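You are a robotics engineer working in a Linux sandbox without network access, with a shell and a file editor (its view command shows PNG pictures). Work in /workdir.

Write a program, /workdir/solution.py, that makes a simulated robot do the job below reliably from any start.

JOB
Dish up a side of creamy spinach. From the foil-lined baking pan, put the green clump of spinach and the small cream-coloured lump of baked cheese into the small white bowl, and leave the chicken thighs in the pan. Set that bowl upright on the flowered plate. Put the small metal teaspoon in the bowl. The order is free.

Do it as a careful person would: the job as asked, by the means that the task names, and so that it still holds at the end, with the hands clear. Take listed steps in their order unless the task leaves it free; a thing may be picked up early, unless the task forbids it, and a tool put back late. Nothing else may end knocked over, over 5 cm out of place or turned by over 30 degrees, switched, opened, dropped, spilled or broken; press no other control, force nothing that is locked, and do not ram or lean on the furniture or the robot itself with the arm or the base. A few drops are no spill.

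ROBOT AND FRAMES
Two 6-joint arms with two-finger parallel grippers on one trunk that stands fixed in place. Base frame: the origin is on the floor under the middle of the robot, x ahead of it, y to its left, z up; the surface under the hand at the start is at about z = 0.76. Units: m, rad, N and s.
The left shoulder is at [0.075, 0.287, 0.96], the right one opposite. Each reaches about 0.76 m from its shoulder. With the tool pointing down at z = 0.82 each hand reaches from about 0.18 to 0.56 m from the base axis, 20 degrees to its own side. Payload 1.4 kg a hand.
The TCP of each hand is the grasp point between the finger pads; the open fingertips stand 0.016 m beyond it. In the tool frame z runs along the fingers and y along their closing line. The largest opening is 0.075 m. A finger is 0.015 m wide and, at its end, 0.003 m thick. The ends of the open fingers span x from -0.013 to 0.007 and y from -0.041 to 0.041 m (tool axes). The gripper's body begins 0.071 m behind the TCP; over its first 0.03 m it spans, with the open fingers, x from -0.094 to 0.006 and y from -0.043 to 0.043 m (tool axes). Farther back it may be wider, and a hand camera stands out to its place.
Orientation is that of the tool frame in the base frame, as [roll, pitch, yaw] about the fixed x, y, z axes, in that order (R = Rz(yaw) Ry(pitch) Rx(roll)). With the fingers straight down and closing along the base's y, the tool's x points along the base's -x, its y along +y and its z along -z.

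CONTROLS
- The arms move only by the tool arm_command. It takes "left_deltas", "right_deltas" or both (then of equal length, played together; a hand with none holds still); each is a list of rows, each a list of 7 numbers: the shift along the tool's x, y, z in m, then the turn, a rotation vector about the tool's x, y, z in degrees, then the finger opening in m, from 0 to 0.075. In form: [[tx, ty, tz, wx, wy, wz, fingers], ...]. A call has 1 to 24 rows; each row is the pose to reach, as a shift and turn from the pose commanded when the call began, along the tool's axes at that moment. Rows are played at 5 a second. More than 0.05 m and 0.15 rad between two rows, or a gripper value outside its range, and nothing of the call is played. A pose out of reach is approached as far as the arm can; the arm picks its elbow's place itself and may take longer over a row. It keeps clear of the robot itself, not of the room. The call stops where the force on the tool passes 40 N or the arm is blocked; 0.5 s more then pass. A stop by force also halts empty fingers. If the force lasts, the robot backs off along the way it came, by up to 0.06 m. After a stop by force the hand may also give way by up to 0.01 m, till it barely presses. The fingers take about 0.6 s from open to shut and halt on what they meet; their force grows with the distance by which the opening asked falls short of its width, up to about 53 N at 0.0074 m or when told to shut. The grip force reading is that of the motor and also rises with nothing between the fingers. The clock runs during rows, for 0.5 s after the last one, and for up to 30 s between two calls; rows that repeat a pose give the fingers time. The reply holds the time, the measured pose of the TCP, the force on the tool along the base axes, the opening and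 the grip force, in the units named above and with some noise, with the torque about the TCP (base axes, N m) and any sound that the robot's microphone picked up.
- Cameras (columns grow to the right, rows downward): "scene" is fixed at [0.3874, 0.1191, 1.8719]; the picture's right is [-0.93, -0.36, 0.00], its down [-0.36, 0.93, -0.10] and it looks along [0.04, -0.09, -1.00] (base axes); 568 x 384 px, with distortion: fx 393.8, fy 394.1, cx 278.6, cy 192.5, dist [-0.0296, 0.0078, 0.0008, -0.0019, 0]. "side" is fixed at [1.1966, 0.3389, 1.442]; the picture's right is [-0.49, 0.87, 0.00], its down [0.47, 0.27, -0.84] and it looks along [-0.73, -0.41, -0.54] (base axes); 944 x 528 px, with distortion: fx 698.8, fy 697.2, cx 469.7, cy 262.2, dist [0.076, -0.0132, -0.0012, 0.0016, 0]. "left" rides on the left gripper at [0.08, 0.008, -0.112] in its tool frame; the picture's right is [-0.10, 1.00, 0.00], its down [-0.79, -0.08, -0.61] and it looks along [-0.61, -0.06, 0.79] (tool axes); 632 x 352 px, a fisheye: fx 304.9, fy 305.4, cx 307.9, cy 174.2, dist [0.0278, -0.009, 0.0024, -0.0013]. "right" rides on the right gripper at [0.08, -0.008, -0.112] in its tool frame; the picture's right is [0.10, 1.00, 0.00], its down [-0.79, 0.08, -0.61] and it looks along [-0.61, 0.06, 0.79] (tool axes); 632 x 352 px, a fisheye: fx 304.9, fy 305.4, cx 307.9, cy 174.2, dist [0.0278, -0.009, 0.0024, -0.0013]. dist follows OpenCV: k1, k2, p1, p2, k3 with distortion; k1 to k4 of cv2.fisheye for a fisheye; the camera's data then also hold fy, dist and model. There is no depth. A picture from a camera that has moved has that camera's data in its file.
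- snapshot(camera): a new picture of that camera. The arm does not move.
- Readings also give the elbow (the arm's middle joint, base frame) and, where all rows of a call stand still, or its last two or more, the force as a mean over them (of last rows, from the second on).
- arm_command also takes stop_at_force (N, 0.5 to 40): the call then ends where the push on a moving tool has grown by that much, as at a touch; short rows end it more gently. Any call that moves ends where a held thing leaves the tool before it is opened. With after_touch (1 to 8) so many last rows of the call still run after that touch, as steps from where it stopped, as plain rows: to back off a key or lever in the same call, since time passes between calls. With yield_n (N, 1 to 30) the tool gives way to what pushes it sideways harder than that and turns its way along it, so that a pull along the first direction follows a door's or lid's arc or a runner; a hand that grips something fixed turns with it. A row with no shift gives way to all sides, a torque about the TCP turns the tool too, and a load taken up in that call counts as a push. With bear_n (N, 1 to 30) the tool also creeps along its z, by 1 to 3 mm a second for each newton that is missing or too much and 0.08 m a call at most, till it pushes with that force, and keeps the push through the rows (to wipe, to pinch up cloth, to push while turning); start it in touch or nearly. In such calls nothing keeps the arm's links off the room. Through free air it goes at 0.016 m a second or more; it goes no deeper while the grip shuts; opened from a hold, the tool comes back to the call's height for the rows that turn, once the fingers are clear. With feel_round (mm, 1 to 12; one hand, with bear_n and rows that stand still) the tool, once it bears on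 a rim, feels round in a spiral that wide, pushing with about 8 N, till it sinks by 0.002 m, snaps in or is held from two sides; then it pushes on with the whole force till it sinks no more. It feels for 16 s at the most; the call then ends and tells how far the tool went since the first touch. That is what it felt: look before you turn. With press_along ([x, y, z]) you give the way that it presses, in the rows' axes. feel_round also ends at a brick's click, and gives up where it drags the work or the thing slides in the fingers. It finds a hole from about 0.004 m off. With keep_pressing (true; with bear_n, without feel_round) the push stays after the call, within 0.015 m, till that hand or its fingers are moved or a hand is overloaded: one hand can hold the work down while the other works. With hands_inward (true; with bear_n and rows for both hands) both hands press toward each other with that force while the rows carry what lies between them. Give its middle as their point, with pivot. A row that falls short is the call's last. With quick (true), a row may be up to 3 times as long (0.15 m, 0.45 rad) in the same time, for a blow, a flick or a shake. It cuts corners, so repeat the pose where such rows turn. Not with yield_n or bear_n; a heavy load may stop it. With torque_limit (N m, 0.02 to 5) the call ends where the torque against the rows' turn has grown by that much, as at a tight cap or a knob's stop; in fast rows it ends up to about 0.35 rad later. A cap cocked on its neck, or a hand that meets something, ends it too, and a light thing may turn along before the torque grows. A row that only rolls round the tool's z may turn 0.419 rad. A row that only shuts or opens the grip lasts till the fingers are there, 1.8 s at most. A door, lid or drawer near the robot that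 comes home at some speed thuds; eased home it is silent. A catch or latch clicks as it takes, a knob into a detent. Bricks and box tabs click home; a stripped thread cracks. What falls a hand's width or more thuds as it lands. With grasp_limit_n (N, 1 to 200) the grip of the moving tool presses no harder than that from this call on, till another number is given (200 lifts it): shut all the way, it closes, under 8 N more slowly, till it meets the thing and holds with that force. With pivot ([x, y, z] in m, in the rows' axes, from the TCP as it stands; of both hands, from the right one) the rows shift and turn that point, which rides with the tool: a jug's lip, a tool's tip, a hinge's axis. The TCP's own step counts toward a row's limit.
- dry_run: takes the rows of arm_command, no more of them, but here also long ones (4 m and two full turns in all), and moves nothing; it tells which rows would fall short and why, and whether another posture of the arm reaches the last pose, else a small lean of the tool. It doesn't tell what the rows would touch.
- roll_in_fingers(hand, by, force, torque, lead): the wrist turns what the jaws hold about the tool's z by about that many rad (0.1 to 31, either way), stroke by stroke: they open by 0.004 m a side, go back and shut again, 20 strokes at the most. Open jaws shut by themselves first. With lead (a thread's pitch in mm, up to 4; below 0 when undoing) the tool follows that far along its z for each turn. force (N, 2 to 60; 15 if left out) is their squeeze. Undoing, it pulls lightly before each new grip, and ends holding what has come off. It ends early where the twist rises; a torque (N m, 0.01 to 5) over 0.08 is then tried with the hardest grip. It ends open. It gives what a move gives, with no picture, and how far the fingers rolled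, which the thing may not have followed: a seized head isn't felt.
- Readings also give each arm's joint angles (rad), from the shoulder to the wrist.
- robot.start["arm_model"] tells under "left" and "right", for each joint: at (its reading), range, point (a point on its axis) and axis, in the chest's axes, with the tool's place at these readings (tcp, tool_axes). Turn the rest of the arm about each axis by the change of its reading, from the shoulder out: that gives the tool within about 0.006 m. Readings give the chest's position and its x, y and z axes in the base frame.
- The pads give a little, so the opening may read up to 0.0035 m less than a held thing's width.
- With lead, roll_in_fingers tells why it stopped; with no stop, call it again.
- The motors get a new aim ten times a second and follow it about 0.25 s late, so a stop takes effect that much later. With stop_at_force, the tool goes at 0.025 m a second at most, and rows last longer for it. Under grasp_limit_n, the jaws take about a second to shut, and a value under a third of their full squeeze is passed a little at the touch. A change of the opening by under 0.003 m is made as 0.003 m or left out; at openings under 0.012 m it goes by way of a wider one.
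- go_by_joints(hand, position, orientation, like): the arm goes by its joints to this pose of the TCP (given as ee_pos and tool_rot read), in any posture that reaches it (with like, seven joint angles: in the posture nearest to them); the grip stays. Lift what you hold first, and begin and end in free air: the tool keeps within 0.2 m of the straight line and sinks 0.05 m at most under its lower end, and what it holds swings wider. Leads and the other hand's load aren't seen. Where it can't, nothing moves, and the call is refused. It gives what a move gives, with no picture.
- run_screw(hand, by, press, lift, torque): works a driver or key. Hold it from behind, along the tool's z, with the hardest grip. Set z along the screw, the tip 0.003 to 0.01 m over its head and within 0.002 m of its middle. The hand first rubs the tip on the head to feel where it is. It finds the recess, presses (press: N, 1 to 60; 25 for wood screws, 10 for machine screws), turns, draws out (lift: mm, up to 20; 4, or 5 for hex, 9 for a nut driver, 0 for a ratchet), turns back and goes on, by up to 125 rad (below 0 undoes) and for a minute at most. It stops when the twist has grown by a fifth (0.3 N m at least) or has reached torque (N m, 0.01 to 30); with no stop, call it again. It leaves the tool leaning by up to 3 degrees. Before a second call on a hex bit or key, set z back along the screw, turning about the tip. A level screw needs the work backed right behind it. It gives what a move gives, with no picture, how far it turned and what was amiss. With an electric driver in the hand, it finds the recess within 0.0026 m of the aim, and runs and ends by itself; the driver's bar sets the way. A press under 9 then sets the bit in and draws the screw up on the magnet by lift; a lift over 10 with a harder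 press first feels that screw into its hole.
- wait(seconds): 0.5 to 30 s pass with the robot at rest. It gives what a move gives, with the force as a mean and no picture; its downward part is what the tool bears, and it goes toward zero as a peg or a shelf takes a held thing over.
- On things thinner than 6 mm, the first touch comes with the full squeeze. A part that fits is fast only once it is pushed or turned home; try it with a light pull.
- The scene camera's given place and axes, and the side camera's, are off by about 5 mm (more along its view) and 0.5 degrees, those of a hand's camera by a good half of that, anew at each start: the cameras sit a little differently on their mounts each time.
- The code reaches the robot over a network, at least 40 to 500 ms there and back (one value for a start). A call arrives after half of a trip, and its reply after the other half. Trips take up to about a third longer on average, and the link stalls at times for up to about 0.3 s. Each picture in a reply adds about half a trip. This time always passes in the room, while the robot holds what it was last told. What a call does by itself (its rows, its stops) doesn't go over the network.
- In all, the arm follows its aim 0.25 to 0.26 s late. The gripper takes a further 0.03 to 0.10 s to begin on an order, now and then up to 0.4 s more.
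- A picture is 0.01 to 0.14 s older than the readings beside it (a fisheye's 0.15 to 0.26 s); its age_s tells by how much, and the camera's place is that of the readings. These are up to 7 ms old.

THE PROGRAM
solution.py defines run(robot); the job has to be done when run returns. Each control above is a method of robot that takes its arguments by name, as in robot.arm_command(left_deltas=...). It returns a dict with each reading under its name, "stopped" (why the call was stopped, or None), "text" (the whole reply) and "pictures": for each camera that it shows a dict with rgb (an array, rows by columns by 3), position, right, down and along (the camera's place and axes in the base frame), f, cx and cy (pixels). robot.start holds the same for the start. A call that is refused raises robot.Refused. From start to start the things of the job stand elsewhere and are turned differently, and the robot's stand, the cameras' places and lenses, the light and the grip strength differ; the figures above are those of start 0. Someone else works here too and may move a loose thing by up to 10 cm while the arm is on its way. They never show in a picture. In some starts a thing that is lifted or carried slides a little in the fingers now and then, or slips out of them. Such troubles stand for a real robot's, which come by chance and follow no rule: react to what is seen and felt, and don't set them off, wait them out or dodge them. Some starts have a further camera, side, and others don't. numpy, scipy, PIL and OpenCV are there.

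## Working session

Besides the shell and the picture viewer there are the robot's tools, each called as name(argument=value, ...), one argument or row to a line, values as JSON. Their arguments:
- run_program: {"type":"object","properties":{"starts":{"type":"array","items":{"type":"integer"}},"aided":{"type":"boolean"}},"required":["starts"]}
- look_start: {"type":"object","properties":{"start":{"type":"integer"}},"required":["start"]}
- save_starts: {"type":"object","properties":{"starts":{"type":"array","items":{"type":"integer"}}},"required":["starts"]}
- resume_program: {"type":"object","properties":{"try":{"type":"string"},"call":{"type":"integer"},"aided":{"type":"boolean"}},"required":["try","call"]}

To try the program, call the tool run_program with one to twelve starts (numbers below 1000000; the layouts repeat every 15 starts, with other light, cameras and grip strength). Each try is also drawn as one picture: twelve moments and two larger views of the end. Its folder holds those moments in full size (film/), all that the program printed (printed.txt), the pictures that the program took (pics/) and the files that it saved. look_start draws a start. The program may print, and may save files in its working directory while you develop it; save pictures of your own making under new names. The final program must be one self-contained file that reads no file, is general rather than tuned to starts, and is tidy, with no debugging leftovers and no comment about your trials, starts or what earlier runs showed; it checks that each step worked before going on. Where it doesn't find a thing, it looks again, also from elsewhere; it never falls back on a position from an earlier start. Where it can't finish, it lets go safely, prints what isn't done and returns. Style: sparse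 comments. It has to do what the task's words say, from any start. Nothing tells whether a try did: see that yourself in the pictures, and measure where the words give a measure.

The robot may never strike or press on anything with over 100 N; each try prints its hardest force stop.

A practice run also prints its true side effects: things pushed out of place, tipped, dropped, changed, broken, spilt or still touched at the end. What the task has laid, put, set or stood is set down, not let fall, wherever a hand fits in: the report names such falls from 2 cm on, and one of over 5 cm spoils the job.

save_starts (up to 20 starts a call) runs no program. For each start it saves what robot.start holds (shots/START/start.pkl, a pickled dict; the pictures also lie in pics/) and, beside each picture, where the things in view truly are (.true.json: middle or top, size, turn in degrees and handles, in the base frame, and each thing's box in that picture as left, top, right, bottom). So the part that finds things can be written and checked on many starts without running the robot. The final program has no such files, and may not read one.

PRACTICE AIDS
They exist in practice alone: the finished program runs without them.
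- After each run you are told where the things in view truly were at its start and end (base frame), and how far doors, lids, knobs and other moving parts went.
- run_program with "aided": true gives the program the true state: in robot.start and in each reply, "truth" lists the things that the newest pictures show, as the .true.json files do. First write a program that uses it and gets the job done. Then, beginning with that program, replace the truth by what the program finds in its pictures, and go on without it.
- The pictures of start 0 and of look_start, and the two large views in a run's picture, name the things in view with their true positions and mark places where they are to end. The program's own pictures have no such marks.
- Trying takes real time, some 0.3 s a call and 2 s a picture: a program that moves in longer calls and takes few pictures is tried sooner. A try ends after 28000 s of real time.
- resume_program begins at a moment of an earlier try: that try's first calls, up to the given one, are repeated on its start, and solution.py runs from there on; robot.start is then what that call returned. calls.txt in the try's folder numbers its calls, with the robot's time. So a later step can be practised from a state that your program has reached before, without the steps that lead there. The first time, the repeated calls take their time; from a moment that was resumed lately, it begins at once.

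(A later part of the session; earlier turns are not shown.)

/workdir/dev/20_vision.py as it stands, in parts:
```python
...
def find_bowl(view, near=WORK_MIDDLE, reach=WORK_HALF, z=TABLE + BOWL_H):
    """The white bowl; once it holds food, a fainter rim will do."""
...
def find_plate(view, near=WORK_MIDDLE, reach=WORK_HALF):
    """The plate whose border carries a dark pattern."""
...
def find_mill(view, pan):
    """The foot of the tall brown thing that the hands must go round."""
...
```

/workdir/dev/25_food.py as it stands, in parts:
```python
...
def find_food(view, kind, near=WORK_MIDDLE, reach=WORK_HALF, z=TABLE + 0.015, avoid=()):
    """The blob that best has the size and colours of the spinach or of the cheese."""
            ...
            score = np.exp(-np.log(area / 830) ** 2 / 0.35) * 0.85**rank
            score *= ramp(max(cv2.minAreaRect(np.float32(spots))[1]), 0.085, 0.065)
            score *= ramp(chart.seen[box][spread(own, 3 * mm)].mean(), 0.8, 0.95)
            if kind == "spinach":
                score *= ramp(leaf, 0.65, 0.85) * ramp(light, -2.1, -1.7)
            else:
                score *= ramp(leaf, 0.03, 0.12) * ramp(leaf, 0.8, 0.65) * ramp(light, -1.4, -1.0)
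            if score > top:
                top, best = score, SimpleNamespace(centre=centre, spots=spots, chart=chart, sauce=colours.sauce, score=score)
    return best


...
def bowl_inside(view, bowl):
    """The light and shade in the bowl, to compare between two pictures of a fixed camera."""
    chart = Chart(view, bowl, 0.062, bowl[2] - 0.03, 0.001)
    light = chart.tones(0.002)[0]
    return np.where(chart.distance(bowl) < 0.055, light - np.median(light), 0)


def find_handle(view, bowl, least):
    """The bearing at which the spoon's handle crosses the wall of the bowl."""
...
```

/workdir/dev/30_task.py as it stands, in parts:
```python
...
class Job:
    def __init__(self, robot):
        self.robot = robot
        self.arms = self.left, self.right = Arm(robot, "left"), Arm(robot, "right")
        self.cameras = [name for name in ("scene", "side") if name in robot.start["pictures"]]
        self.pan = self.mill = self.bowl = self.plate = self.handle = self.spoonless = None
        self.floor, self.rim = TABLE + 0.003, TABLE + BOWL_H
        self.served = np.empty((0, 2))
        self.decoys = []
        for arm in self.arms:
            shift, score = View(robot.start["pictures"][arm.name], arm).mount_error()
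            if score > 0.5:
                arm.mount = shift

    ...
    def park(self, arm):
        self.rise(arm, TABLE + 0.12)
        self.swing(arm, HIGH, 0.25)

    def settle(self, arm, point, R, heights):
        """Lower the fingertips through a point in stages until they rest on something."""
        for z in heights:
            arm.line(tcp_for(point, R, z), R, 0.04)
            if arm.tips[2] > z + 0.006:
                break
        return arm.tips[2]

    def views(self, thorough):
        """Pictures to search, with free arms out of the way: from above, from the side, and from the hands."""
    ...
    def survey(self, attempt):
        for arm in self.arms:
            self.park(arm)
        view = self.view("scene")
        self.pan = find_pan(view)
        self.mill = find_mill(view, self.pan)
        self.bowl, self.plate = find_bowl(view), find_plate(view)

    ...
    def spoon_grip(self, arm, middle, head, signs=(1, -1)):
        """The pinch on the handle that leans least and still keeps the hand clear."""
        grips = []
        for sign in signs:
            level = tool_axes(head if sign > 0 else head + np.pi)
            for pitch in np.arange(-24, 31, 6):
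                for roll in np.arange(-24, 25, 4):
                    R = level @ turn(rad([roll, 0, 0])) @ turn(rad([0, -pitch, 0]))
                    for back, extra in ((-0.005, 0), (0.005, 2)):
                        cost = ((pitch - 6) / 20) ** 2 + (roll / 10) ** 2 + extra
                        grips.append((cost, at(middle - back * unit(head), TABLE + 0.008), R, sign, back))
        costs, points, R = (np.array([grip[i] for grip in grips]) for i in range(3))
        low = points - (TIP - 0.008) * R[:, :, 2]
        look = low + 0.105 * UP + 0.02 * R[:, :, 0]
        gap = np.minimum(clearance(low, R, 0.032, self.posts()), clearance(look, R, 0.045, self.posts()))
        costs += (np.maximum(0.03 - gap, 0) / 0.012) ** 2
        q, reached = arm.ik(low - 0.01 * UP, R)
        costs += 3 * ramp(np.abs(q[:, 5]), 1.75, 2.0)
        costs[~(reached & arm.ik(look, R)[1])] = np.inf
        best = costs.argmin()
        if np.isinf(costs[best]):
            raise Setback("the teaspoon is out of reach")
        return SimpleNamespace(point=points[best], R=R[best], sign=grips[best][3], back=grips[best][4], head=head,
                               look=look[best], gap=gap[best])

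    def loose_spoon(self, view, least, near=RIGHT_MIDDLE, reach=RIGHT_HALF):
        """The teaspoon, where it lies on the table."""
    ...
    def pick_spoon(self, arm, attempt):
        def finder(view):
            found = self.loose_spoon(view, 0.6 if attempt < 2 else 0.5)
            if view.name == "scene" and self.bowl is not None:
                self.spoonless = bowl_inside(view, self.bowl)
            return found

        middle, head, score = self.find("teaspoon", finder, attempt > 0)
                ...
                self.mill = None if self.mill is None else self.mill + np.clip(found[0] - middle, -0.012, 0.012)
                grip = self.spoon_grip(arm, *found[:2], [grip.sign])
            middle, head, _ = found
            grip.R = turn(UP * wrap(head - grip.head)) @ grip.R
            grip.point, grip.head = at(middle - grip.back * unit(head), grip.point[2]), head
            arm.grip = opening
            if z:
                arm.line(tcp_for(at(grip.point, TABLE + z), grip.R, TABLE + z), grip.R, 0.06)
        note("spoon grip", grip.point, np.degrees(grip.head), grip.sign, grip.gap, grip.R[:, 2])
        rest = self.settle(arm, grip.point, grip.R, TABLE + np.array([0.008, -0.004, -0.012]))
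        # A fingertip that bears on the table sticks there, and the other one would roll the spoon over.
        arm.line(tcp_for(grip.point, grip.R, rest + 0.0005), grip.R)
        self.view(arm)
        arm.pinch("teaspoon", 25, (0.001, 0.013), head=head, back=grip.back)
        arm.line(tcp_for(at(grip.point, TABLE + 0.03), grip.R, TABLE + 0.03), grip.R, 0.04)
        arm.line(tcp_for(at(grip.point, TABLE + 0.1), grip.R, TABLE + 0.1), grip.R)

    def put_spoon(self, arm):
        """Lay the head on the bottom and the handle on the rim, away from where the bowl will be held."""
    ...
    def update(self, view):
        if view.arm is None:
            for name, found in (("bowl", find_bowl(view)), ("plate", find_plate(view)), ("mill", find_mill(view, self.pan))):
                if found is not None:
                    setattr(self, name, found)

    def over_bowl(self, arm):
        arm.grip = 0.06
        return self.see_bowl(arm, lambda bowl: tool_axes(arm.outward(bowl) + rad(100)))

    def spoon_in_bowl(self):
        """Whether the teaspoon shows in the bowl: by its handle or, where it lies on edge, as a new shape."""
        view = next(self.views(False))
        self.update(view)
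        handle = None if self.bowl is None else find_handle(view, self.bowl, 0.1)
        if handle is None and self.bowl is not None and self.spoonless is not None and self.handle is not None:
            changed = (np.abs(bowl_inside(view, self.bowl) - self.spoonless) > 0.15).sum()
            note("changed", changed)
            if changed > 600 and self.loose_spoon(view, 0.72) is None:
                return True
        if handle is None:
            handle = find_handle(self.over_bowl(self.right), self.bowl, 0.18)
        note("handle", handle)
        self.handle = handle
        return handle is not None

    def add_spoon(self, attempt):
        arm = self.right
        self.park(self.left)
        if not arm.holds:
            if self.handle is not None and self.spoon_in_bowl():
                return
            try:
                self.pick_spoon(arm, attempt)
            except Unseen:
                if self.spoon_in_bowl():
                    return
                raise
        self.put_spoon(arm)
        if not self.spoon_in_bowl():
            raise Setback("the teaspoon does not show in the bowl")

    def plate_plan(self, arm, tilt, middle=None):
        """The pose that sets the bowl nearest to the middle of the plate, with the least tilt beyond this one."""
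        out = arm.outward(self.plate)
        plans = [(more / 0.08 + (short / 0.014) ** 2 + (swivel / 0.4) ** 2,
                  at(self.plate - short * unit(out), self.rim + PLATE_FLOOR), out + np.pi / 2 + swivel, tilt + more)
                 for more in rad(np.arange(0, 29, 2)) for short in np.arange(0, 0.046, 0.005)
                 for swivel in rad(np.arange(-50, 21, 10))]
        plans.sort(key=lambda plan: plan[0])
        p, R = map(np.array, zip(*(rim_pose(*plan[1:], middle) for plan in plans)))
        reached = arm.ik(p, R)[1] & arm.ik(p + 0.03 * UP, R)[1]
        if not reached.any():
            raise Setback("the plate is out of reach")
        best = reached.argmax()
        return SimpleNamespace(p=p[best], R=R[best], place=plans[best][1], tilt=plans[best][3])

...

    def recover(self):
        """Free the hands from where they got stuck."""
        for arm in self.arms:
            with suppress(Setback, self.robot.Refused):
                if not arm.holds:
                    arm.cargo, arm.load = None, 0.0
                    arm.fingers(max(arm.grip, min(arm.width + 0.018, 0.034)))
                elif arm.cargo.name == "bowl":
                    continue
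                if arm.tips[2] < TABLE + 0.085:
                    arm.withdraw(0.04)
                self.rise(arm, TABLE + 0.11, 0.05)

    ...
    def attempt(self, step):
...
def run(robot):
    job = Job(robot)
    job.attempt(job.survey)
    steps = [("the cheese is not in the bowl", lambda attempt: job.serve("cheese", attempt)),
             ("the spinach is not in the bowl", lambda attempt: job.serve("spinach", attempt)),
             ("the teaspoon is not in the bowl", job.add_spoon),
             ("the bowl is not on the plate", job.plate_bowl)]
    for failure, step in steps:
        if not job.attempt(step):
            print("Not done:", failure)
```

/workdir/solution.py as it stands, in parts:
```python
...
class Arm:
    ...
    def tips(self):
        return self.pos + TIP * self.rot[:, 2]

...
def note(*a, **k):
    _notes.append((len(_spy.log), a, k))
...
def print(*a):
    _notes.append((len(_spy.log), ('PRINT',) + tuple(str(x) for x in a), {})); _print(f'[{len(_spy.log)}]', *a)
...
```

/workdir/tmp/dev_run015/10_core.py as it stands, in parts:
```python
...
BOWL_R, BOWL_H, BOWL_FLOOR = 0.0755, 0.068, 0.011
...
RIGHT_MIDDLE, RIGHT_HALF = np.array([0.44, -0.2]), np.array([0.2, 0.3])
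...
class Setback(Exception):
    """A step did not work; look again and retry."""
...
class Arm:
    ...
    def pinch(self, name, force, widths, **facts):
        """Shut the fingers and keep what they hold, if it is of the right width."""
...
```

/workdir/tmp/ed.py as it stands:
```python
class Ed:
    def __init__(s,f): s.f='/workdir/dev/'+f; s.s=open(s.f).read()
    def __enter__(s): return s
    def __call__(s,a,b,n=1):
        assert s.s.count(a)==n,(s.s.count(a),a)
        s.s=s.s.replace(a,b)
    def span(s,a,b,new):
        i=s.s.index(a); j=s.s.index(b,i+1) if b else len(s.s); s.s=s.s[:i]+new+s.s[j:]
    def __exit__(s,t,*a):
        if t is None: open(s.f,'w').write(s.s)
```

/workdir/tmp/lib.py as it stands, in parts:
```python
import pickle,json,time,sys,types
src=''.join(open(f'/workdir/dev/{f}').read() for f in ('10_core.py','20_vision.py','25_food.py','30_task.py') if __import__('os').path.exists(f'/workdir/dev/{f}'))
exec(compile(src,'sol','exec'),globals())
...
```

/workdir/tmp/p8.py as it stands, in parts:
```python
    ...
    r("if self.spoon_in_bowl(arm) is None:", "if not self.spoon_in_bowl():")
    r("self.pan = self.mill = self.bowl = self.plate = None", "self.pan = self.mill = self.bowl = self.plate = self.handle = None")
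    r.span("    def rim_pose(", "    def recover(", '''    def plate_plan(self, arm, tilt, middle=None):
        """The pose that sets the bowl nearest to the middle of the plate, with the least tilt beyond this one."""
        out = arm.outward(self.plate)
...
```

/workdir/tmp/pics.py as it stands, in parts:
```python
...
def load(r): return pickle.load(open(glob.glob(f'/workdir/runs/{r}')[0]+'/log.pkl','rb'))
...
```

```bash
cd /workdir; cat > tmp/p10.py <<'E'
import sys; sys.path.insert(0,'tmp')
from ed import Ed
with Ed('30_task.py') as r:
    r('''self.pan = self.mill = self.bowl = self.plate = self.handle = self.spoonless = None
''','''self.pan = self.mill = self.bowl = self.plate = None
        self.spoon_taken, self.spoonless, self.handle = False, None, None
''')
    r.span('    def spoon_in_bowl(self):','    def plate_plan(','''    def spoon_in_bowl(self):
        """Whether the teaspoon shows in the bowl: by its handle or, where it lies on edge, as a new shape."""
        view = next(self.views(False))
        self.update(view)
        handle = None if self.bowl is None else find_handle(view, self.bowl, 0.1)
        if handle is None and self.spoon_taken and self.bowl is not None and self.spoonless is not None:
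            changed = np.abs(bowl_inside(view, self.bowl) - self.spoonless) > 0.15
            note("changed", changed.sum())
            if changed.sum() > 600 and self.loose_spoon(view, 0.72) is None:
                return True
        if handle is None:
            handle = find_handle(self.over_bowl(self.right), self.bowl, 0.18)
        note("handle", handle)
        self.spoon_taken, self.handle = False, handle
        return handle is not None

    def add_spoon(self, attempt):
        arm = self.right
        self.park(self.left)
        if not arm.holds:
            if self.spoon_taken and self.spoon_in_bowl():
                return
            try:
                self.pick_spoon(arm, attempt)
            except Unseen:
                if self.spoon_in_bowl():
                    return
                raise
        self.put_spoon(arm)
        if not self.spoon_in_bowl():
            raise Setback("the teaspoon does not show in the bowl")

''')
    r('''        arm.pinch("teaspoon", 25, (0.001, 0.013), head=head, back=grip.back)
''','''        arm.pinch("teaspoon", 25, (0.001, 0.013), head=head, back=grip.back)
        self.spoon_taken = True
''')
    r('''                self.spoonless = bowl_inside(view, self.bowl)
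            return found
''','''                self.spoonless = bowl_inside(view, self.bowl)
            return found if found and (np.abs(found[0] - RIGHT_MIDDLE) < RIGHT_HALF + 0.03).all() else None
''')
    r(''', head=head,
                               look=look[best], gap=gap[best])''',''',
                               head=head, look=look[best])''')
    r('note("spoon grip", grip.point, np.degrees(grip.head), grip.sign, grip.gap, grip.R[:, 2])','note("spoon grip", grip.point, np.degrees(grip.head), grip.sign, grip.R[:, 2])')
    r('''    def recover(self):
''','''    def review(self, attempt):
        """A last look, with the hands clear, for anything that lies outside the bowl."""
        view = next(self.views(False))
        self.update(view)
        avoid = [] if self.bowl is None else [(self.bowl, BOWL_R)]
        loose = {kind: find_food(view, kind, avoid=avoid) for kind in ("cheese", "spinach")}
        loose["teaspoon"] = self.loose_spoon(view, 0.78)
        for name, found in loose.items():
            if found is not None:
                print(f"Not done: the {name} seems to lie outside the bowl")

    def recover(self):
''')
    r('''            print("Not done:", failure)''','''            print("Not done:", failure)
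    job.attempt(job.review)''')
with Ed('25_food.py') as r:
    r(', sauce=colours.sauce, score=score)',', sauce=colours.sauce)')
E
python3 tmp/p10.py
cat > final.sh <<'E'
cat dev/10_core.py dev/20_vision.py dev/25_food.py dev/30_task.py | grep -vE '^\s*(note\(.*\)|self\.view\(arm\))$' > solution.py
python3 -m py_compile solution.py
E
sh final.sh; grep -n 'note\|truth\|pickle' solution.py; wc solution.py; awk 'length>124' solution.py | wc -l
python3 - <<'E'
import ast,re,collections,builtins
src=open('/workdir/solution.py').read(); t=ast.parse(src)
words=collections.Counter(re.findall(r'[A-Za-z_]\w*',src))
defs=[n.name for n in ast.walk(t) if isinstance(n,(ast.FunctionDef,ast.ClassDef))]+[n.id for s in t.body if isinstance(s,ast.Assign) for n in ast.walk(s) if isinstance(n,ast.Name) and isinstance(n.ctx,ast.Store)]
print('once:',[d for d in defs if words[d]<2])
glob=set(defs)|set(dir(builtins))|{a.asname or a.name for n in ast.walk(t) if isinstance(n,(ast.Import,ast.ImportFrom)) for a in n.names}
def fns(n):
    for c in n.body:
        if isinstance(c,ast.FunctionDef): yield c
        elif isinstance(c,ast.ClassDef): yield from fns(c)
for f in fns(t):
    st={n.id for n in ast.walk(f) if isinstance(n,ast.Name) and isinstance(n.ctx,ast.Store)}|{n.name for n in ast.walk(f) if isinstance(n,ast.ExceptHandler)}
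    ar={n.arg for n in ast.walk(f) if isinstance(n,ast.arg)}
    ld={n.id for n in ast.walk(f) if isinstance(n,ast.Name) and isinstance(n.ctx,ast.Load)}
    if ld-st-ar-glob: print('undefined',f.name,ld-st-ar-glob)
    if (st|ar)-ld-{'_','self',None}: print('unused',f.name,(st|ar)-ld-{'_','self',None})
E
```

```text
 1302  7760 63221 solution.py
4
once: []
unused survey {'attempt'}
unused see_bowl {'attempt'}
unused put_food {'rest'}
unused review {'attempt'}
```

```bash
cd /workdir; python3 - <<'E'
import sys; sys.path.insert(0,'tmp')
from ed import Ed
with Ed('30_task.py') as r:
    r('''        rest = self.settle(arm, point, R, floor + np.array([0.02, arm.cargo.hang + 0.002]))
        note("put", self.bowl, rest, arm.width)
''','''        self.settle(arm, point, R, floor + np.array([0.02, arm.cargo.hang + 0.002]))
        note("put", self.bowl, arm.tips[2], arm.width)
''')
    r('''        for attempt in range(5):
            if self.bowl is None:''','''        for _ in range(5):
            if self.bowl is None:''')
    r('def survey(self, attempt):','def survey(self):')
    r('def review(self, attempt):','def review(self):')
    r('job.attempt(job.survey)','job.attempt(lambda _: job.survey())')
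    r('job.attempt(job.review)','job.attempt(lambda _: job.review())')
E
sh final.sh; awk 'length>124{print NR": "$0}' solution.py
cat > tmp/replay.py <<'E'
import sys,pickle,glob,time,importlib.util,numpy as np
spec=importlib.util.spec_from_file_location('sol','/workdir/solution.py'); S=importlib.util.module_from_spec(spec); spec.loader.exec_module(S)
class End(BaseException): pass
class Refused(Exception): pass
class Bot:
    Refused=Refused
    def __init__(s,L): s.start=L['start']; s.log=L['log']; s.i=0; s.off=0; s.scene=None
    def __getattr__(s,n):
        def g(**kw):
            j=s.i
            while j<len(s.log):
                e=s.log[j]
                if e['call']==n and (n!='snapshot' or e['kw']==kw) and (n=='snapshot' or set(e['kw'])==set(kw)):
                    s.i=j+1
                    if n=='snapshot' and kw['camera']=='scene': s.scene=e['rep']
                    if n=='arm_command':
                        k=[k for k in kw if k.endswith('deltas')][0]
                        if np.shape(kw[k])!=np.shape(e['kw'][k]) or np.abs(np.array(kw[k])-e['kw'][k])[:,:3].max()>1e-4:
                            s.off=s.off or s.i
                    return e['rep']
                if e['call']!='snapshot': break
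                j+=1
            if n=='snapshot' and kw['camera']=='scene' and s.i>=len(s.log): return s.scene
            raise End(f'{n} {kw if n=="snapshot" else ""} at {s.i}/{len(s.log)}')
        return g
for name in ('spoon_in_bowl','bowl_on_plate','review','bowl_gained'):
    def wrap_(f,name=name):
        def g(self,*a):
            r=f(self,*a); print('  ',name,r,self.robot.i); return r
        return g
    setattr(S.Job,name,wrap_(getattr(S.Job,name)))
for r in sys.argv[1:]:
    b=Bot(pickle.load(open(f'/workdir/runs/{r}/log.pkl','rb'))); t=time.time(); print(r)
    try: S.run(b); m='returned'
    except End as e: m='diverged '+str(e)
    print('  ',m,'first differing call',b.off,'of',len(b.log),f'{time.time()-t:.0f}s',flush=True)
E
(python3 tmp/replay.py 015_start13 015_start15 014_start6 > tmp/r1.txt 2>&1 & python3 tmp/replay.py 015_start26 015_start14 014_start9 > tmp/r2.txt 2>&1; wait); cat tmp/r1.txt tmp/r2.txt
```

```text
544:             i, j = np.moveaxis(np.clip(np.int32((xy - chart.origin) / chart.res + 0.5), 0, np.array(image.shape) - 1), -1, 0)
554:     guesses = [best(chart.place(top), 0.005, 1, rad(first + np.arange(0, 120, 2.0))) for top in tops for first in (0, 120, 240)]
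1093:             for name, found in (("bowl", find_bowl(view)), ("plate", find_plate(view)), ("mill", find_mill(view, self.pan))):
1170:         arm.pinch("bowl", 200, (0.002, 0.024), tilt=tilt, middle=R.T @ (self.bowl - p), slope=slope @ unit(heading - np.pi / 2))
015_start13
   bowl_gained True 35
   bowl_gained True 68
Setback: the teaspoon is not where it was seen
   spoon_in_bowl True 112
   diverged snapshot {'camera': 'scene'} at 112/183 first differing call 0 of 183 13s
015_start15
   bowl_gained True 36
   bowl_gained True 75
   spoon_in_bowl True 106
   bowl_on_plate True 135
   review None 135
   returned first differing call 0 of 135 15s
014_start6
   bowl_gained True 35
   bowl_gained True 68
Setback: the teaspoon is not where it was seen
   spoon_in_bowl True 113
   bowl_on_plate True 143
   review None 143
   returned first differing call 0 of 143 16s
015_start26
   bowl_gained True 34
   bowl_gained True 67
Setback: the right arm was stopped: stopped in row 4 (right hand): the held thing left the tool; the commanded pose is now the measured one
   spoon_in_bowl True 102
   diverged arm_command  at 104/194 first differing call 0 of 194 10s
015_start14
   bowl_gained True 43
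   bowl_gained True 81
Setback: the teaspoon is not where it was seen
   spoon_in_bowl True 127
   bowl_on_plate True 158
   review None 158
   returned first differing call 0 of 158 17s
014_start9
   bowl_gained True 35
   bowl_gained True 69
   spoon_in_bowl True 101
   bowl_on_plate True 130
   review None 130
   returned first differing call 0 of 130 14s
```

```bash
cd /workdir; python3 - <<'E'
import sys; sys.path.insert(0,'tmp')
from ed import Ed
with Ed('20_vision.py') as r:
    r('''            i, j = np.moveaxis(np.clip(np.int32((xy - chart.origin) / chart.res + 0.5), 0, np.array(image.shape) - 1), -1, 0)
''','''            pixels = np.clip(np.int32((xy - chart.origin) / chart.res + 0.5), 0, np.array(image.shape) - 1)
            i, j = np.moveaxis(pixels, -1, 0)
''')
    r('''np.arange(0, 120, 2.0))) for top in tops for first in (0, 120, 240)]''','''np.arange(0, 120, 2.0)))
               for top in tops for first in (0, 120, 240)]''')
with Ed('30_task.py') as r:
    r('''            for name, found in (("bowl", find_bowl(view)), ("plate", find_plate(view)), ("mill", find_mill(view, self.pan))):
''','''            places = {"bowl": find_bowl(view), "plate": find_plate(view), "mill": find_mill(view, self.pan)}
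            for name, found in places.items():
''')
    r('''middle=R.T @ (self.bowl - p), slope=slope''','''middle=R.T @ (self.bowl - p),
                  slope=slope''')
E
sh final.sh; python3 tmp/replay.py 015_start22; cp solution.py tmp/final_v1.py
```

```text
015_start22
   bowl_gained True 36
   bowl_gained True 69
   spoon_in_bowl True 99
   bowl_on_plate True 131
   review None 131
   returned first differing call 117 of 131 15s
```

run_program(
  starts=[150,151,153,154,155,157,159,161,162,163],
)

```text
start 150: the program ran to its end; ended at 345 s after 179 calls; force stops 0; side effects: none; picture: runs/016_start150/film.png
truly, at the start (base frame, m): lump of baked cheese with spinach middle [0.491, 0.197, 0.769]; small bowl middle [0.39, -0.05, 0.794], turned 90.0 degrees; spinach clump middle [0.556, 0.259, 0.772]; flowered plate middle [0.683, -0.128, 0.771], turned 10.0 degrees; teaspoon middle [0.41, -0.205, 0.767], turned 129.0 degrees; salt shaker middle [0.32, -0.35, 0.804], turned 90.0 degrees; pepper mill middle [0.41, -0.345, 0.85], turned 90.0 degrees; baked chicken thigh middle [0.5, 0.295, 0.776]; baked chicken thigh middle [0.582, 0.171, 0.776]; foil-lined baking pan middle [0.598, 0.202, 0.788], turned -10.0 degrees
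truly, at the end (base frame, m): lump of baked cheese with spinach middle [0.691, -0.104, 0.78]; small bowl middle [0.681, -0.115, 0.8], turned 62.0 degrees; spinach clump middle [0.687, -0.133, 0.783]; flowered plate middle [0.683, -0.128, 0.771], turned 10.0 degrees; teaspoon middle [0.336, -0.269, 0.767], turned 132.0 degrees; lid middle [0.36, 0.51, 0.821], turned 94.0 degrees; food box middle [0.36, 0.51, 0.791], turned 94.0 degrees; salt shaker middle [0.32, -0.35, 0.804], turned 90.0 degrees; pepper mill middle [0.41, -0.345, 0.85], turned 90.0 degrees; dinner plate middle [0.43, -0.55, 0.779], turned 90.0 degrees; dinner plate middle [0.43, -0.55, 0.772], turned 90.0 degrees; water jug middle [0.365, 0.715, 0.865], turned -100.0 degrees; tumbler middle [0.54, -0.37, 0.806], turned 90.0 degrees; baked chicken thigh middle [0.499, 0.296, 0.776]; trivet middle [0.555, 0.685, 0.769], turned 90.0 degrees; tumbler middle [0.655, -0.36, 0.806], turned 90.0 degrees
Setback: the teaspoon is not where it was seen
Setback: the teaspoon is not where it was seen
Setback: the teaspoon is not where it was seen
Setback: the teaspoon is not where it was seen
Setback: the teaspoon is not where it was seen
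Setback: the teaspoon is not where it was seen
Not done: the teaspoon is not in the bowl

start 151: the program ran to its end; ended at 278 s after 134 calls; force stops 0; side effects: none; picture: runs/016_start151/film.png
truly, at the start (base frame, m): lump of baked cheese with spinach middle [0.491, 0.197, 0.769]; small bowl middle [0.348, -0.139, 0.794], turned 90.0 degrees; spinach clump middle [0.556, 0.259, 0.772]; flowered plate middle [0.619, -0.103, 0.771], turned 90.0 degrees; teaspoon middle [0.39, -0.259, 0.767], turned -9.0 degrees; salt shaker middle [0.32, -0.35, 0.804], turned 90.0 degrees; pepper mill middle [0.41, -0.345, 0.85], turned 90.0 degrees; baked chicken thigh middle [0.5, 0.295, 0.776]; baked chicken thigh middle [0.582, 0.171, 0.776]; foil-lined baking pan middle [0.598, 0.201, 0.788], turned -10.0 degrees; tumbler middle [0.54, -0.37, 0.806], turned 90.0 degrees
truly, at the end (base frame, m): lump of baked cheese with spinach middle [0.629, -0.086, 0.78]; small bowl middle [0.624, -0.096, 0.8], turned 79.0 degrees; spinach clump middle [0.626, -0.116, 0.783]; flowered plate middle [0.619, -0.103, 0.771], turned 90.0 degrees; teaspoon middle [0.622, -0.066, 0.817], turned -51.0 degrees; lid middle [0.36, 0.51, 0.821], turned 94.0 degrees; pepper mill middle [0.41, -0.345, 0.85], turned 90.0 degrees; salt shaker middle [0.32, -0.35, 0.804], turned 90.0 degrees; food box middle [0.36, 0.51, 0.791], turned 94.0 degrees; dinner plate middle [0.43, -0.55, 0.779], turned 90.0 degrees; dinner plate middle [0.43, -0.55, 0.772], turned 90.0 degrees; water jug middle [0.365, 0.715, 0.865], turned -100.0 degrees; tumbler middle [0.54, -0.37, 0.806], turned 90.0 degrees; baked chicken thigh middle [0.5, 0.295, 0.776]; trivet middle [0.555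, 0.685, 0.769], turned 90.0 degrees; tumbler middle [0.655, -0.36, 0.806], turned 90.0 degrees

start 153: the program ran to its end; ended at 225 s after 130 calls; force stops 0; side effects: none; picture: runs/016_start153/film.png
truly, at the start (base frame, m): lump of baked cheese with spinach middle [0.491, 0.197, 0.769]; small bowl middle [0.466, -0.053, 0.794], turned -177.0 degrees; spinach clump middle [0.556, 0.259, 0.772]; flowered plate middle [0.717, -0.129, 0.771], turned 7.0 degrees; teaspoon middle [0.464, -0.209, 0.767], turned 128.0 degrees; salt shaker middle [0.32, -0.35, 0.804], turned 90.0 degrees; pepper mill middle [0.41, -0.345, 0.85], turned 90.0 degrees; baked chicken thigh middle [0.5, 0.295, 0.776]; baked chicken thigh middle [0.582, 0.171, 0.776]; foil-lined baking pan middle [0.598, 0.201, 0.788], turned -10.0 degrees; lid middle [0.36, 0.51, 0.821], turned 94.0 degrees; baked chicken thigh middle [0.647, 0.259, 0.775]; food box middle [0.36, 0.51, 0.791], turned 94.0 degrees; tumbler middle [0.54, -0.37, 0.806], turned 90.0 degrees
truly, at the end (base frame, m): lump of baked cheese with spinach middle [0.711, -0.129, 0.78]; small bowl middle [0.714, -0.141, 0.8], turned 147.0 degrees; spinach clump middle [0.721, -0.157, 0.783]; flowered plate middle [0.717, -0.129, 0.771], turned 7.0 degrees; teaspoon middle [0.727, -0.167, 0.815], turned 85.0 degrees; lid middle [0.36, 0.51, 0.821], turned 94.0 degrees; salt shaker middle [0.32, -0.35, 0.804], turned 90.0 degrees; pepper mill middle [0.41, -0.345, 0.85], turned 90.0 degrees; food box middle [0.36, 0.51, 0.791], turned 94.0 degrees; dinner plate middle [0.43, -0.55, 0.779], turned 90.0 degrees; dinner plate middle [0.43, -0.55, 0.772], turned 90.0 degrees; water jug middle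 [0.365, 0.715, 0.865], turned -100.0 degrees; tumbler middle [0.54, -0.37, 0.806], turned 90.0 degrees; baked chicken thigh middle [0.499, 0.296, 0.776]; trivet middle [0.555, 0.685, 0.769], turned 90.0 degrees; tumbler middle [0.655, -0.36, 0.806], turned 90.0 degrees

start 154: the program ran to its end; ended at 287 s after 158 calls; force stops 0; side effects: none; picture: runs/016_start154/film.png
truly, at the start (base frame, m): lump of baked cheese with spinach middle [0.541, 0.197, 0.769]; small bowl middle [0.44, -0.05, 0.794], turned 90.0 degrees; spinach clump middle [0.606, 0.26, 0.772]; flowered plate middle [0.716, -0.138, 0.771], turned 96.0 degrees; teaspoon middle [0.362, -0.213, 0.767], turned 65.0 degrees; salt shaker middle [0.37, -0.35, 0.804], turned 90.0 degrees; pepper mill middle [0.46, -0.345, 0.85], turned 90.0 degrees; tumbler middle [0.59, -0.37, 0.806], turned 90.0 degrees; baked chicken thigh middle [0.55, 0.295, 0.776]
truly, at the end (base frame, m): lump of baked cheese with spinach middle [0.717, -0.124, 0.78]; small bowl middle [0.715, -0.133, 0.8], turned 53.0 degrees; spinach clump middle [0.721, -0.151, 0.783]; flowered plate middle [0.716, -0.138, 0.771], turned 96.0 degrees; teaspoon middle [0.718, -0.152, 0.815], turned 97.0 degrees; lid middle [0.41, 0.51, 0.821], turned 94.0 degrees; salt shaker middle [0.37, -0.35, 0.804], turned 90.0 degrees; food box middle [0.41, 0.51, 0.791], turned 94.0 degrees; pepper mill middle [0.46, -0.345, 0.85], turned 90.0 degrees; dinner plate middle [0.48, -0.55, 0.779], turned 90.0 degrees; dinner plate middle [0.48, -0.55, 0.772], turned 90.0 degrees; water jug middle [0.415, 0.715, 0.865], turned -100.0 degrees; tumbler middle [0.59, -0.37, 0.806], turned 90.0 degrees; baked chicken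 thigh middle [0.544, 0.298, 0.776]
Setback: the fingers missed the spinach

start 155: the program did not end by itself; ended at 171 s after 85 calls; force stops 0; side effects: none; picture: runs/016_start155/film.png
truly, at the start (base frame, m): lump of baked cheese with spinach middle [0.541, 0.197, 0.769]; small bowl middle [0.409, -0.083, 0.794], turned 59.0 degrees; spinach clump middle [0.606, 0.26, 0.772]; flowered plate middle [0.669, -0.103, 0.771], turned 90.0 degrees; teaspoon middle [0.48, -0.22, 0.767], turned -180.0 degrees; salt shaker middle [0.37, -0.35, 0.804], turned 90.0 degrees; pepper mill middle [0.46, -0.345, 0.85], turned 90.0 degrees; tumbler middle [0.59, -0.37, 0.806], turned 90.0 degrees; baked chicken thigh middle [0.55, 0.295, 0.776]
truly, at the end (base frame, m): lump of baked cheese with spinach middle [0.397, -0.069, 0.774]; small bowl middle [0.409, -0.083, 0.794], turned 59.0 degrees; spinach clump middle [0.414, -0.097, 0.777]; flowered plate middle [0.669, -0.103, 0.771], turned 90.0 degrees; teaspoon middle [0.48, -0.22, 0.767], turned -180.0 degrees; pepper mill middle [0.46, -0.345, 0.85], turned 90.0 degrees; salt shaker middle [0.37, -0.35, 0.804], turned 90.0 degrees; tumbler middle [0.59, -0.37, 0.806], turned 90.0 degrees; lid middle [0.41, 0.51, 0.821], turned 94.0 degrees; food box middle [0.41, 0.51, 0.791], turned 94.0 degrees; tumbler middle [0.705, -0.36, 0.806], turned 90.0 degrees; water jug middle [0.415, 0.715, 0.865], turned -100.0 degrees; dinner plate middle [0.48, -0.55, 0.779], turned 90.0 degrees; dinner plate middle [0.48, -0.55, 0.772], turned 90.0 degrees; baked chicken thigh middle [0.547, 0.296, 0.776]; baked chicken thigh middle [0.632, 0.171, 0.776]

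start 157: the program ran to its end; ended at 227 s after 129 calls; force stops 0; side effects: none; picture: runs/016_start157/film.png
truly, at the start (base frame, m): lump of baked cheese with spinach middle [0.541, 0.147, 0.769]; small bowl middle [0.44, -0.1, 0.794], turned 90.0 degrees; spinach clump middle [0.606, 0.209, 0.772]; flowered plate middle [0.769, -0.17, 0.771], turned -175.0 degrees; teaspoon middle [0.428, -0.229, 0.767], turned 157.0 degrees; salt shaker middle [0.37, -0.4, 0.804], turned 90.0 degrees; pepper mill middle [0.46, -0.395, 0.85], turned 90.0 degrees; baked chicken thigh middle [0.55, 0.245, 0.776]; lid middle [0.41, 0.46, 0.821], turned 94.0 degrees; food box middle [0.41, 0.46, 0.791], turned 94.0 degrees; baked chicken thigh middle [0.632, 0.121, 0.776]
truly, at the end (base frame, m): lump of baked cheese with spinach middle [0.779, -0.16, 0.783]; small bowl middle [0.76, -0.17, 0.8], turned 53.0 degrees; spinach clump middle [0.761, -0.191, 0.784]; flowered plate middle [0.769, -0.17, 0.771], turned -175.0 degrees; teaspoon middle [0.762, -0.2, 0.813], turned 118.0 degrees; lid middle [0.41, 0.46, 0.821], turned 94.0 degrees; salt shaker middle [0.37, -0.4, 0.804], turned 90.0 degrees; pepper mill middle [0.46, -0.395, 0.85], turned 90.0 degrees; food box middle [0.41, 0.46, 0.791], turned 94.0 degrees; water jug middle [0.415, 0.665, 0.865], turned -100.0 degrees; dinner plate middle [0.48, -0.6, 0.779], turned 90.0 degrees; dinner plate middle [0.48, -0.6, 0.772], turned 90.0 degrees; tumbler middle [0.59, -0.42, 0.806], turned 90.0 degrees; baked chicken thigh middle [0.55, 0.245, 0.776]; trivet middle [0.605, 0.635, 0.769], turned 90.0 degrees

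start 159: the program ran to its end; ended at 218 s after 128 calls; force stops 0; side effects: none; picture: runs/016_start159/film.png
truly, at the start (base frame, m): lump of baked cheese with spinach middle [0.491, 0.247, 0.769]; small bowl middle [0.39, 0.0, 0.794], turned 90.0 degrees; spinach clump middle [0.555, 0.309, 0.772]; flowered plate middle [0.659, -0.117, 0.771], turned 0.0 degrees; teaspoon middle [0.395, -0.133, 0.767], turned -25.0 degrees; salt shaker middle [0.32, -0.3, 0.804], turned 90.0 degrees; pepper mill middle [0.41, -0.295, 0.85], turned 90.0 degrees; baked chicken thigh middle [0.5, 0.345, 0.776]; baked chicken thigh middle [0.582, 0.221, 0.776]; tumbler middle [0.54, -0.32, 0.806], turned 90.0 degrees; foil-lined baking pan middle [0.598, 0.252, 0.788], turned -10.0 degrees
truly, at the end (base frame, m): lump of baked cheese with spinach middle [0.672, -0.112, 0.78]; small bowl middle [0.672, -0.126, 0.8], turned 61.0 degrees; spinach clump middle [0.677, -0.142, 0.783]; flowered plate middle [0.659, -0.117, 0.771], turned 0.0 degrees; teaspoon middle [0.685, -0.108, 0.817], turned -85.0 degrees; lid middle [0.36, 0.56, 0.821], turned 94.0 degrees; food box middle [0.36, 0.56, 0.791], turned 94.0 degrees; pepper mill middle [0.41, -0.295, 0.85], turned 90.0 degrees; salt shaker middle [0.32, -0.3, 0.804], turned 90.0 degrees; dinner plate middle [0.43, -0.5, 0.779], turned 90.0 degrees; dinner plate middle [0.43, -0.5, 0.772], turned 90.0 degrees; baked chicken thigh middle [0.498, 0.346, 0.776]; water jug middle [0.365, 0.765, 0.865], turned -100.0 degrees; tumbler middle [0.54, -0.32, 0.806], turned 90.0 degrees; trivet middle [0.555, 0.735, 0.769], turned 90.0 degrees

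start 161: the program did not end by itself; ended at 162 s after 84 calls; force stops 0; side effects: teaspoon is still touched; picture: runs/016_start161/film.png
truly, at the start (base frame, m): lump of baked cheese with spinach middle [0.541, 0.197, 0.769]; small bowl middle [0.383, -0.085, 0.794], turned 178.0 degrees; spinach clump middle [0.606, 0.26, 0.772]; flowered plate middle [0.738, -0.113, 0.771], turned 2.0 degrees; teaspoon middle [0.446, -0.268, 0.767], turned -9.0 degrees; salt shaker middle [0.37, -0.35, 0.804], turned 90.0 degrees; pepper mill middle [0.46, -0.345, 0.85], turned 90.0 degrees; baked chicken thigh middle [0.55, 0.295, 0.776]
truly, at the end (base frame, m): lump of baked cheese with spinach middle [0.37, -0.072, 0.775]; small bowl middle [0.382, -0.086, 0.794], turned 176.0 degrees; spinach clump middle [0.392, -0.096, 0.777]; flowered plate middle [0.738, -0.113, 0.771], turned 2.0 degrees; teaspoon middle [0.41, -0.146, 0.871], turned 94.0 degrees; pepper mill middle [0.46, -0.345, 0.85], turned 90.0 degrees; salt shaker middle [0.37, -0.35, 0.804], turned 90.0 degrees; lid middle [0.41, 0.51, 0.821], turned 94.0 degrees; food box middle [0.41, 0.51, 0.791], turned 94.0 degrees; tumbler middle [0.59, -0.37, 0.806], turned 90.0 degrees; water jug middle [0.415, 0.715, 0.865], turned -100.0 degrees; tumbler middle [0.705, -0.36, 0.806], turned 90.0 degrees; baked chicken thigh middle [0.549, 0.297, 0.776]; baked chicken thigh middle [0.632, 0.171, 0.776]; dinner plate middle [0.48, -0.55, 0.779], turned 90.0 degrees; dinner plate middle [0.48, -0.55, 0.772], turned 90.0 degrees

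start 162: the program ran to its end; ended at 246 s after 129 calls; force stops 0; side effects: none; picture: runs/016_start162/film.png
truly, at the start (base frame, m): lump of baked cheese with spinach middle [0.541, 0.247, 0.769]; small bowl middle [0.401, -0.044, 0.794], turned -80.0 degrees; spinach clump middle [0.606, 0.309, 0.772]; flowered plate middle [0.669, -0.053, 0.771], turned 90.0 degrees; teaspoon middle [0.414, -0.181, 0.767], turned 178.0 degrees; salt shaker middle [0.37, -0.3, 0.804], turned 90.0 degrees; pepper mill middle [0.46, -0.295, 0.85], turned 90.0 degrees; baked chicken thigh middle [0.55, 0.345, 0.776]; baked chicken thigh middle [0.632, 0.221, 0.776]; foil-lined baking pan middle [0.648, 0.251, 0.788], turned -10.0 degrees
truly, at the end (base frame, m): lump of baked cheese with spinach middle [0.673, -0.031, 0.781]; small bowl middle [0.673, -0.05, 0.8], turned -99.0 degrees; spinach clump middle [0.68, -0.063, 0.783]; flowered plate middle [0.669, -0.053, 0.771], turned 90.0 degrees; teaspoon middle [0.695, -0.062, 0.814], turned 164.0 degrees; lid middle [0.41, 0.56, 0.821], turned 94.0 degrees; food box middle [0.41, 0.56, 0.791], turned 94.0 degrees; salt shaker middle [0.37, -0.3, 0.804], turned 90.0 degrees; pepper mill middle [0.46, -0.295, 0.85], turned 90.0 degrees; dinner plate middle [0.48, -0.5, 0.779], turned 90.0 degrees; dinner plate middle [0.48, -0.5, 0.772], turned 90.0 degrees; water jug middle [0.415, 0.765, 0.865], turned -100.0 degrees; baked chicken thigh middle [0.547, 0.346, 0.776]; tumbler middle [0.59, -0.32, 0.806], turned 90.0 degrees

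start 163: the program did not end by itself; ended at 158 s after 75 calls; force stops 0; side effects: none; picture: runs/016_start163/film.png
truly, at the start (base frame, m): lump of baked cheese with spinach middle [0.541, 0.247, 0.769]; small bowl middle [0.44, 0.0, 0.794], turned 90.0 degrees; spinach clump middle [0.605, 0.31, 0.772]; flowered plate middle [0.705, -0.073, 0.771], turned -97.0 degrees; teaspoon middle [0.403, -0.171, 0.767], turned 47.0 degrees; salt shaker middle [0.37, -0.3, 0.804], turned 90.0 degrees; pepper mill middle [0.46, -0.295, 0.85], turned 90.0 degrees; baked chicken thigh middle [0.55, 0.345, 0.776]; baked chicken thigh middle [0.632, 0.221, 0.776]; foil-lined baking pan middle [0.648, 0.252, 0.788], turned -10.0 degrees; lid middle [0.41, 0.56, 0.821], turned 94.0 degrees
truly, at the end (base frame, m): lump of baked cheese with spinach middle [0.425, 0.009, 0.774]; small bowl middle [0.439, -0.002, 0.794], turned 91.0 degrees; spinach clump middle [0.454, -0.01, 0.777]; flowered plate middle [0.705, -0.073, 0.771], turned -97.0 degrees; teaspoon middle [0.403, -0.171, 0.767], turned 47.0 degrees; pepper mill middle [0.46, -0.295, 0.85], turned 90.0 degrees; salt shaker middle [0.37, -0.3, 0.804], turned 90.0 degrees; tumbler middle [0.59, -0.32, 0.806], turned 90.0 degrees; lid middle [0.41, 0.56, 0.821], turned 94.0 degrees; food box middle [0.41, 0.56, 0.791], turned 94.0 degrees; tumbler middle [0.705, -0.31, 0.806], turned 90.0 degrees; dinner plate middle [0.48, -0.5, 0.779], turned 90.0 degrees; dinner plate middle [0.48, -0.5, 0.772], turned 90.0 degrees; water jug middle [0.415, 0.765, 0.865], turned -100.0 degrees; baked chicken thigh middle [0.549, 0.345, 0.776]
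```

```bash
cd /workdir; python3 - <<'E'
import glob,os,time
for r in sorted(glob.glob('runs/016*')):
    a=os.path.getmtime(r+'/solution.py'); b=os.path.getmtime(r)
    n=sum(1 for _ in open(r+'/calls.txt')); p=len(glob.glob(r+'/pics/*.png'))
    print(r, time.strftime('%d %H:%M',time.gmtime(a)), f'{(b-a):.0f} s', n,'calls',p,'pics', os.listdir(r))
E
for s in 155 161 163; do tail -3 runs/016_start$s/calls.txt; cat runs/016_start$s/printed.txt; done; ls runs/016_start150/pics | grep png | tail -32 | tr '\n' ' '
```

```text
runs/016_start150 31 10:03 20593 s 179 calls 55 pics ['film', 'calls.txt', 'solution.py', 'printed.txt', 'pics', 'film.png']
runs/016_start151 31 10:03 22287 s 134 calls 36 pics ['film', 'calls.txt', 'solution.py', 'printed.txt', 'pics', 'film.png']
runs/016_start153 31 10:04 21349 s 130 calls 36 pics ['film', 'calls.txt', 'solution.py', 'printed.txt', 'pics', 'film.png']
runs/016_start154 31 10:04 23113 s 158 calls 40 pics ['film', 'calls.txt', 'solution.py', 'printed.txt', 'pics', 'film.png']
runs/016_start155 31 10:02 28782 s 85 calls 22 pics ['film', 'calls.txt', 'solution.py', 'printed.txt', 'pics', 'film.png']
runs/016_start157 31 10:02 19264 s 129 calls 37 pics ['film', 'calls.txt', 'solution.py', 'printed.txt', 'pics', 'film.png']
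runs/016_start159 31 10:03 22252 s 128 calls 37 pics ['film', 'calls.txt', 'solution.py', 'printed.txt', 'pics', 'film.png']
runs/016_start161 31 10:02 29249 s 84 calls 23 pics ['film', 'calls.txt', 'solution.py', 'printed.txt', 'pics', 'film.png']
runs/016_start162 31 10:03 20656 s 129 calls 38 pics ['film', 'calls.txt', 'solution.py', 'printed.txt', 'pics', 'film.png']
runs/016_start163 31 10:02 28700 s 75 calls 21 pics ['film', 'calls.txt', 'solution.py', 'printed.txt', 'pics', 'film.png']
83 168.4 s arm_command
84 168.5 s snapshot
85 170.8 s arm_command
82 154.4 s arm_command
83 156.5 s arm_command
84 162.1 s arm_command
73 155.1 s arm_command
74 155.3 s snapshot
75 157.8 s arm_command
106_right.png 113_scene.png 117_right.png 123_scene.png 124_side.png 125_scene.png 127_left.png 131_right.png 141_scene.png 142_side.png 143_scene.png 145_left.png 149_right.png 158_scene.png 159_side.png 160_scene.png 162_left.png 166_right.png 175_scene.png 178_right.png 180_right.png 182_right.png 185_right.png 191_right.png 196_scene.png 197_right.png 199_scene.png 200_right.png 202_scene.png 203_right.png 211_scene.png 212_scene.png 
```

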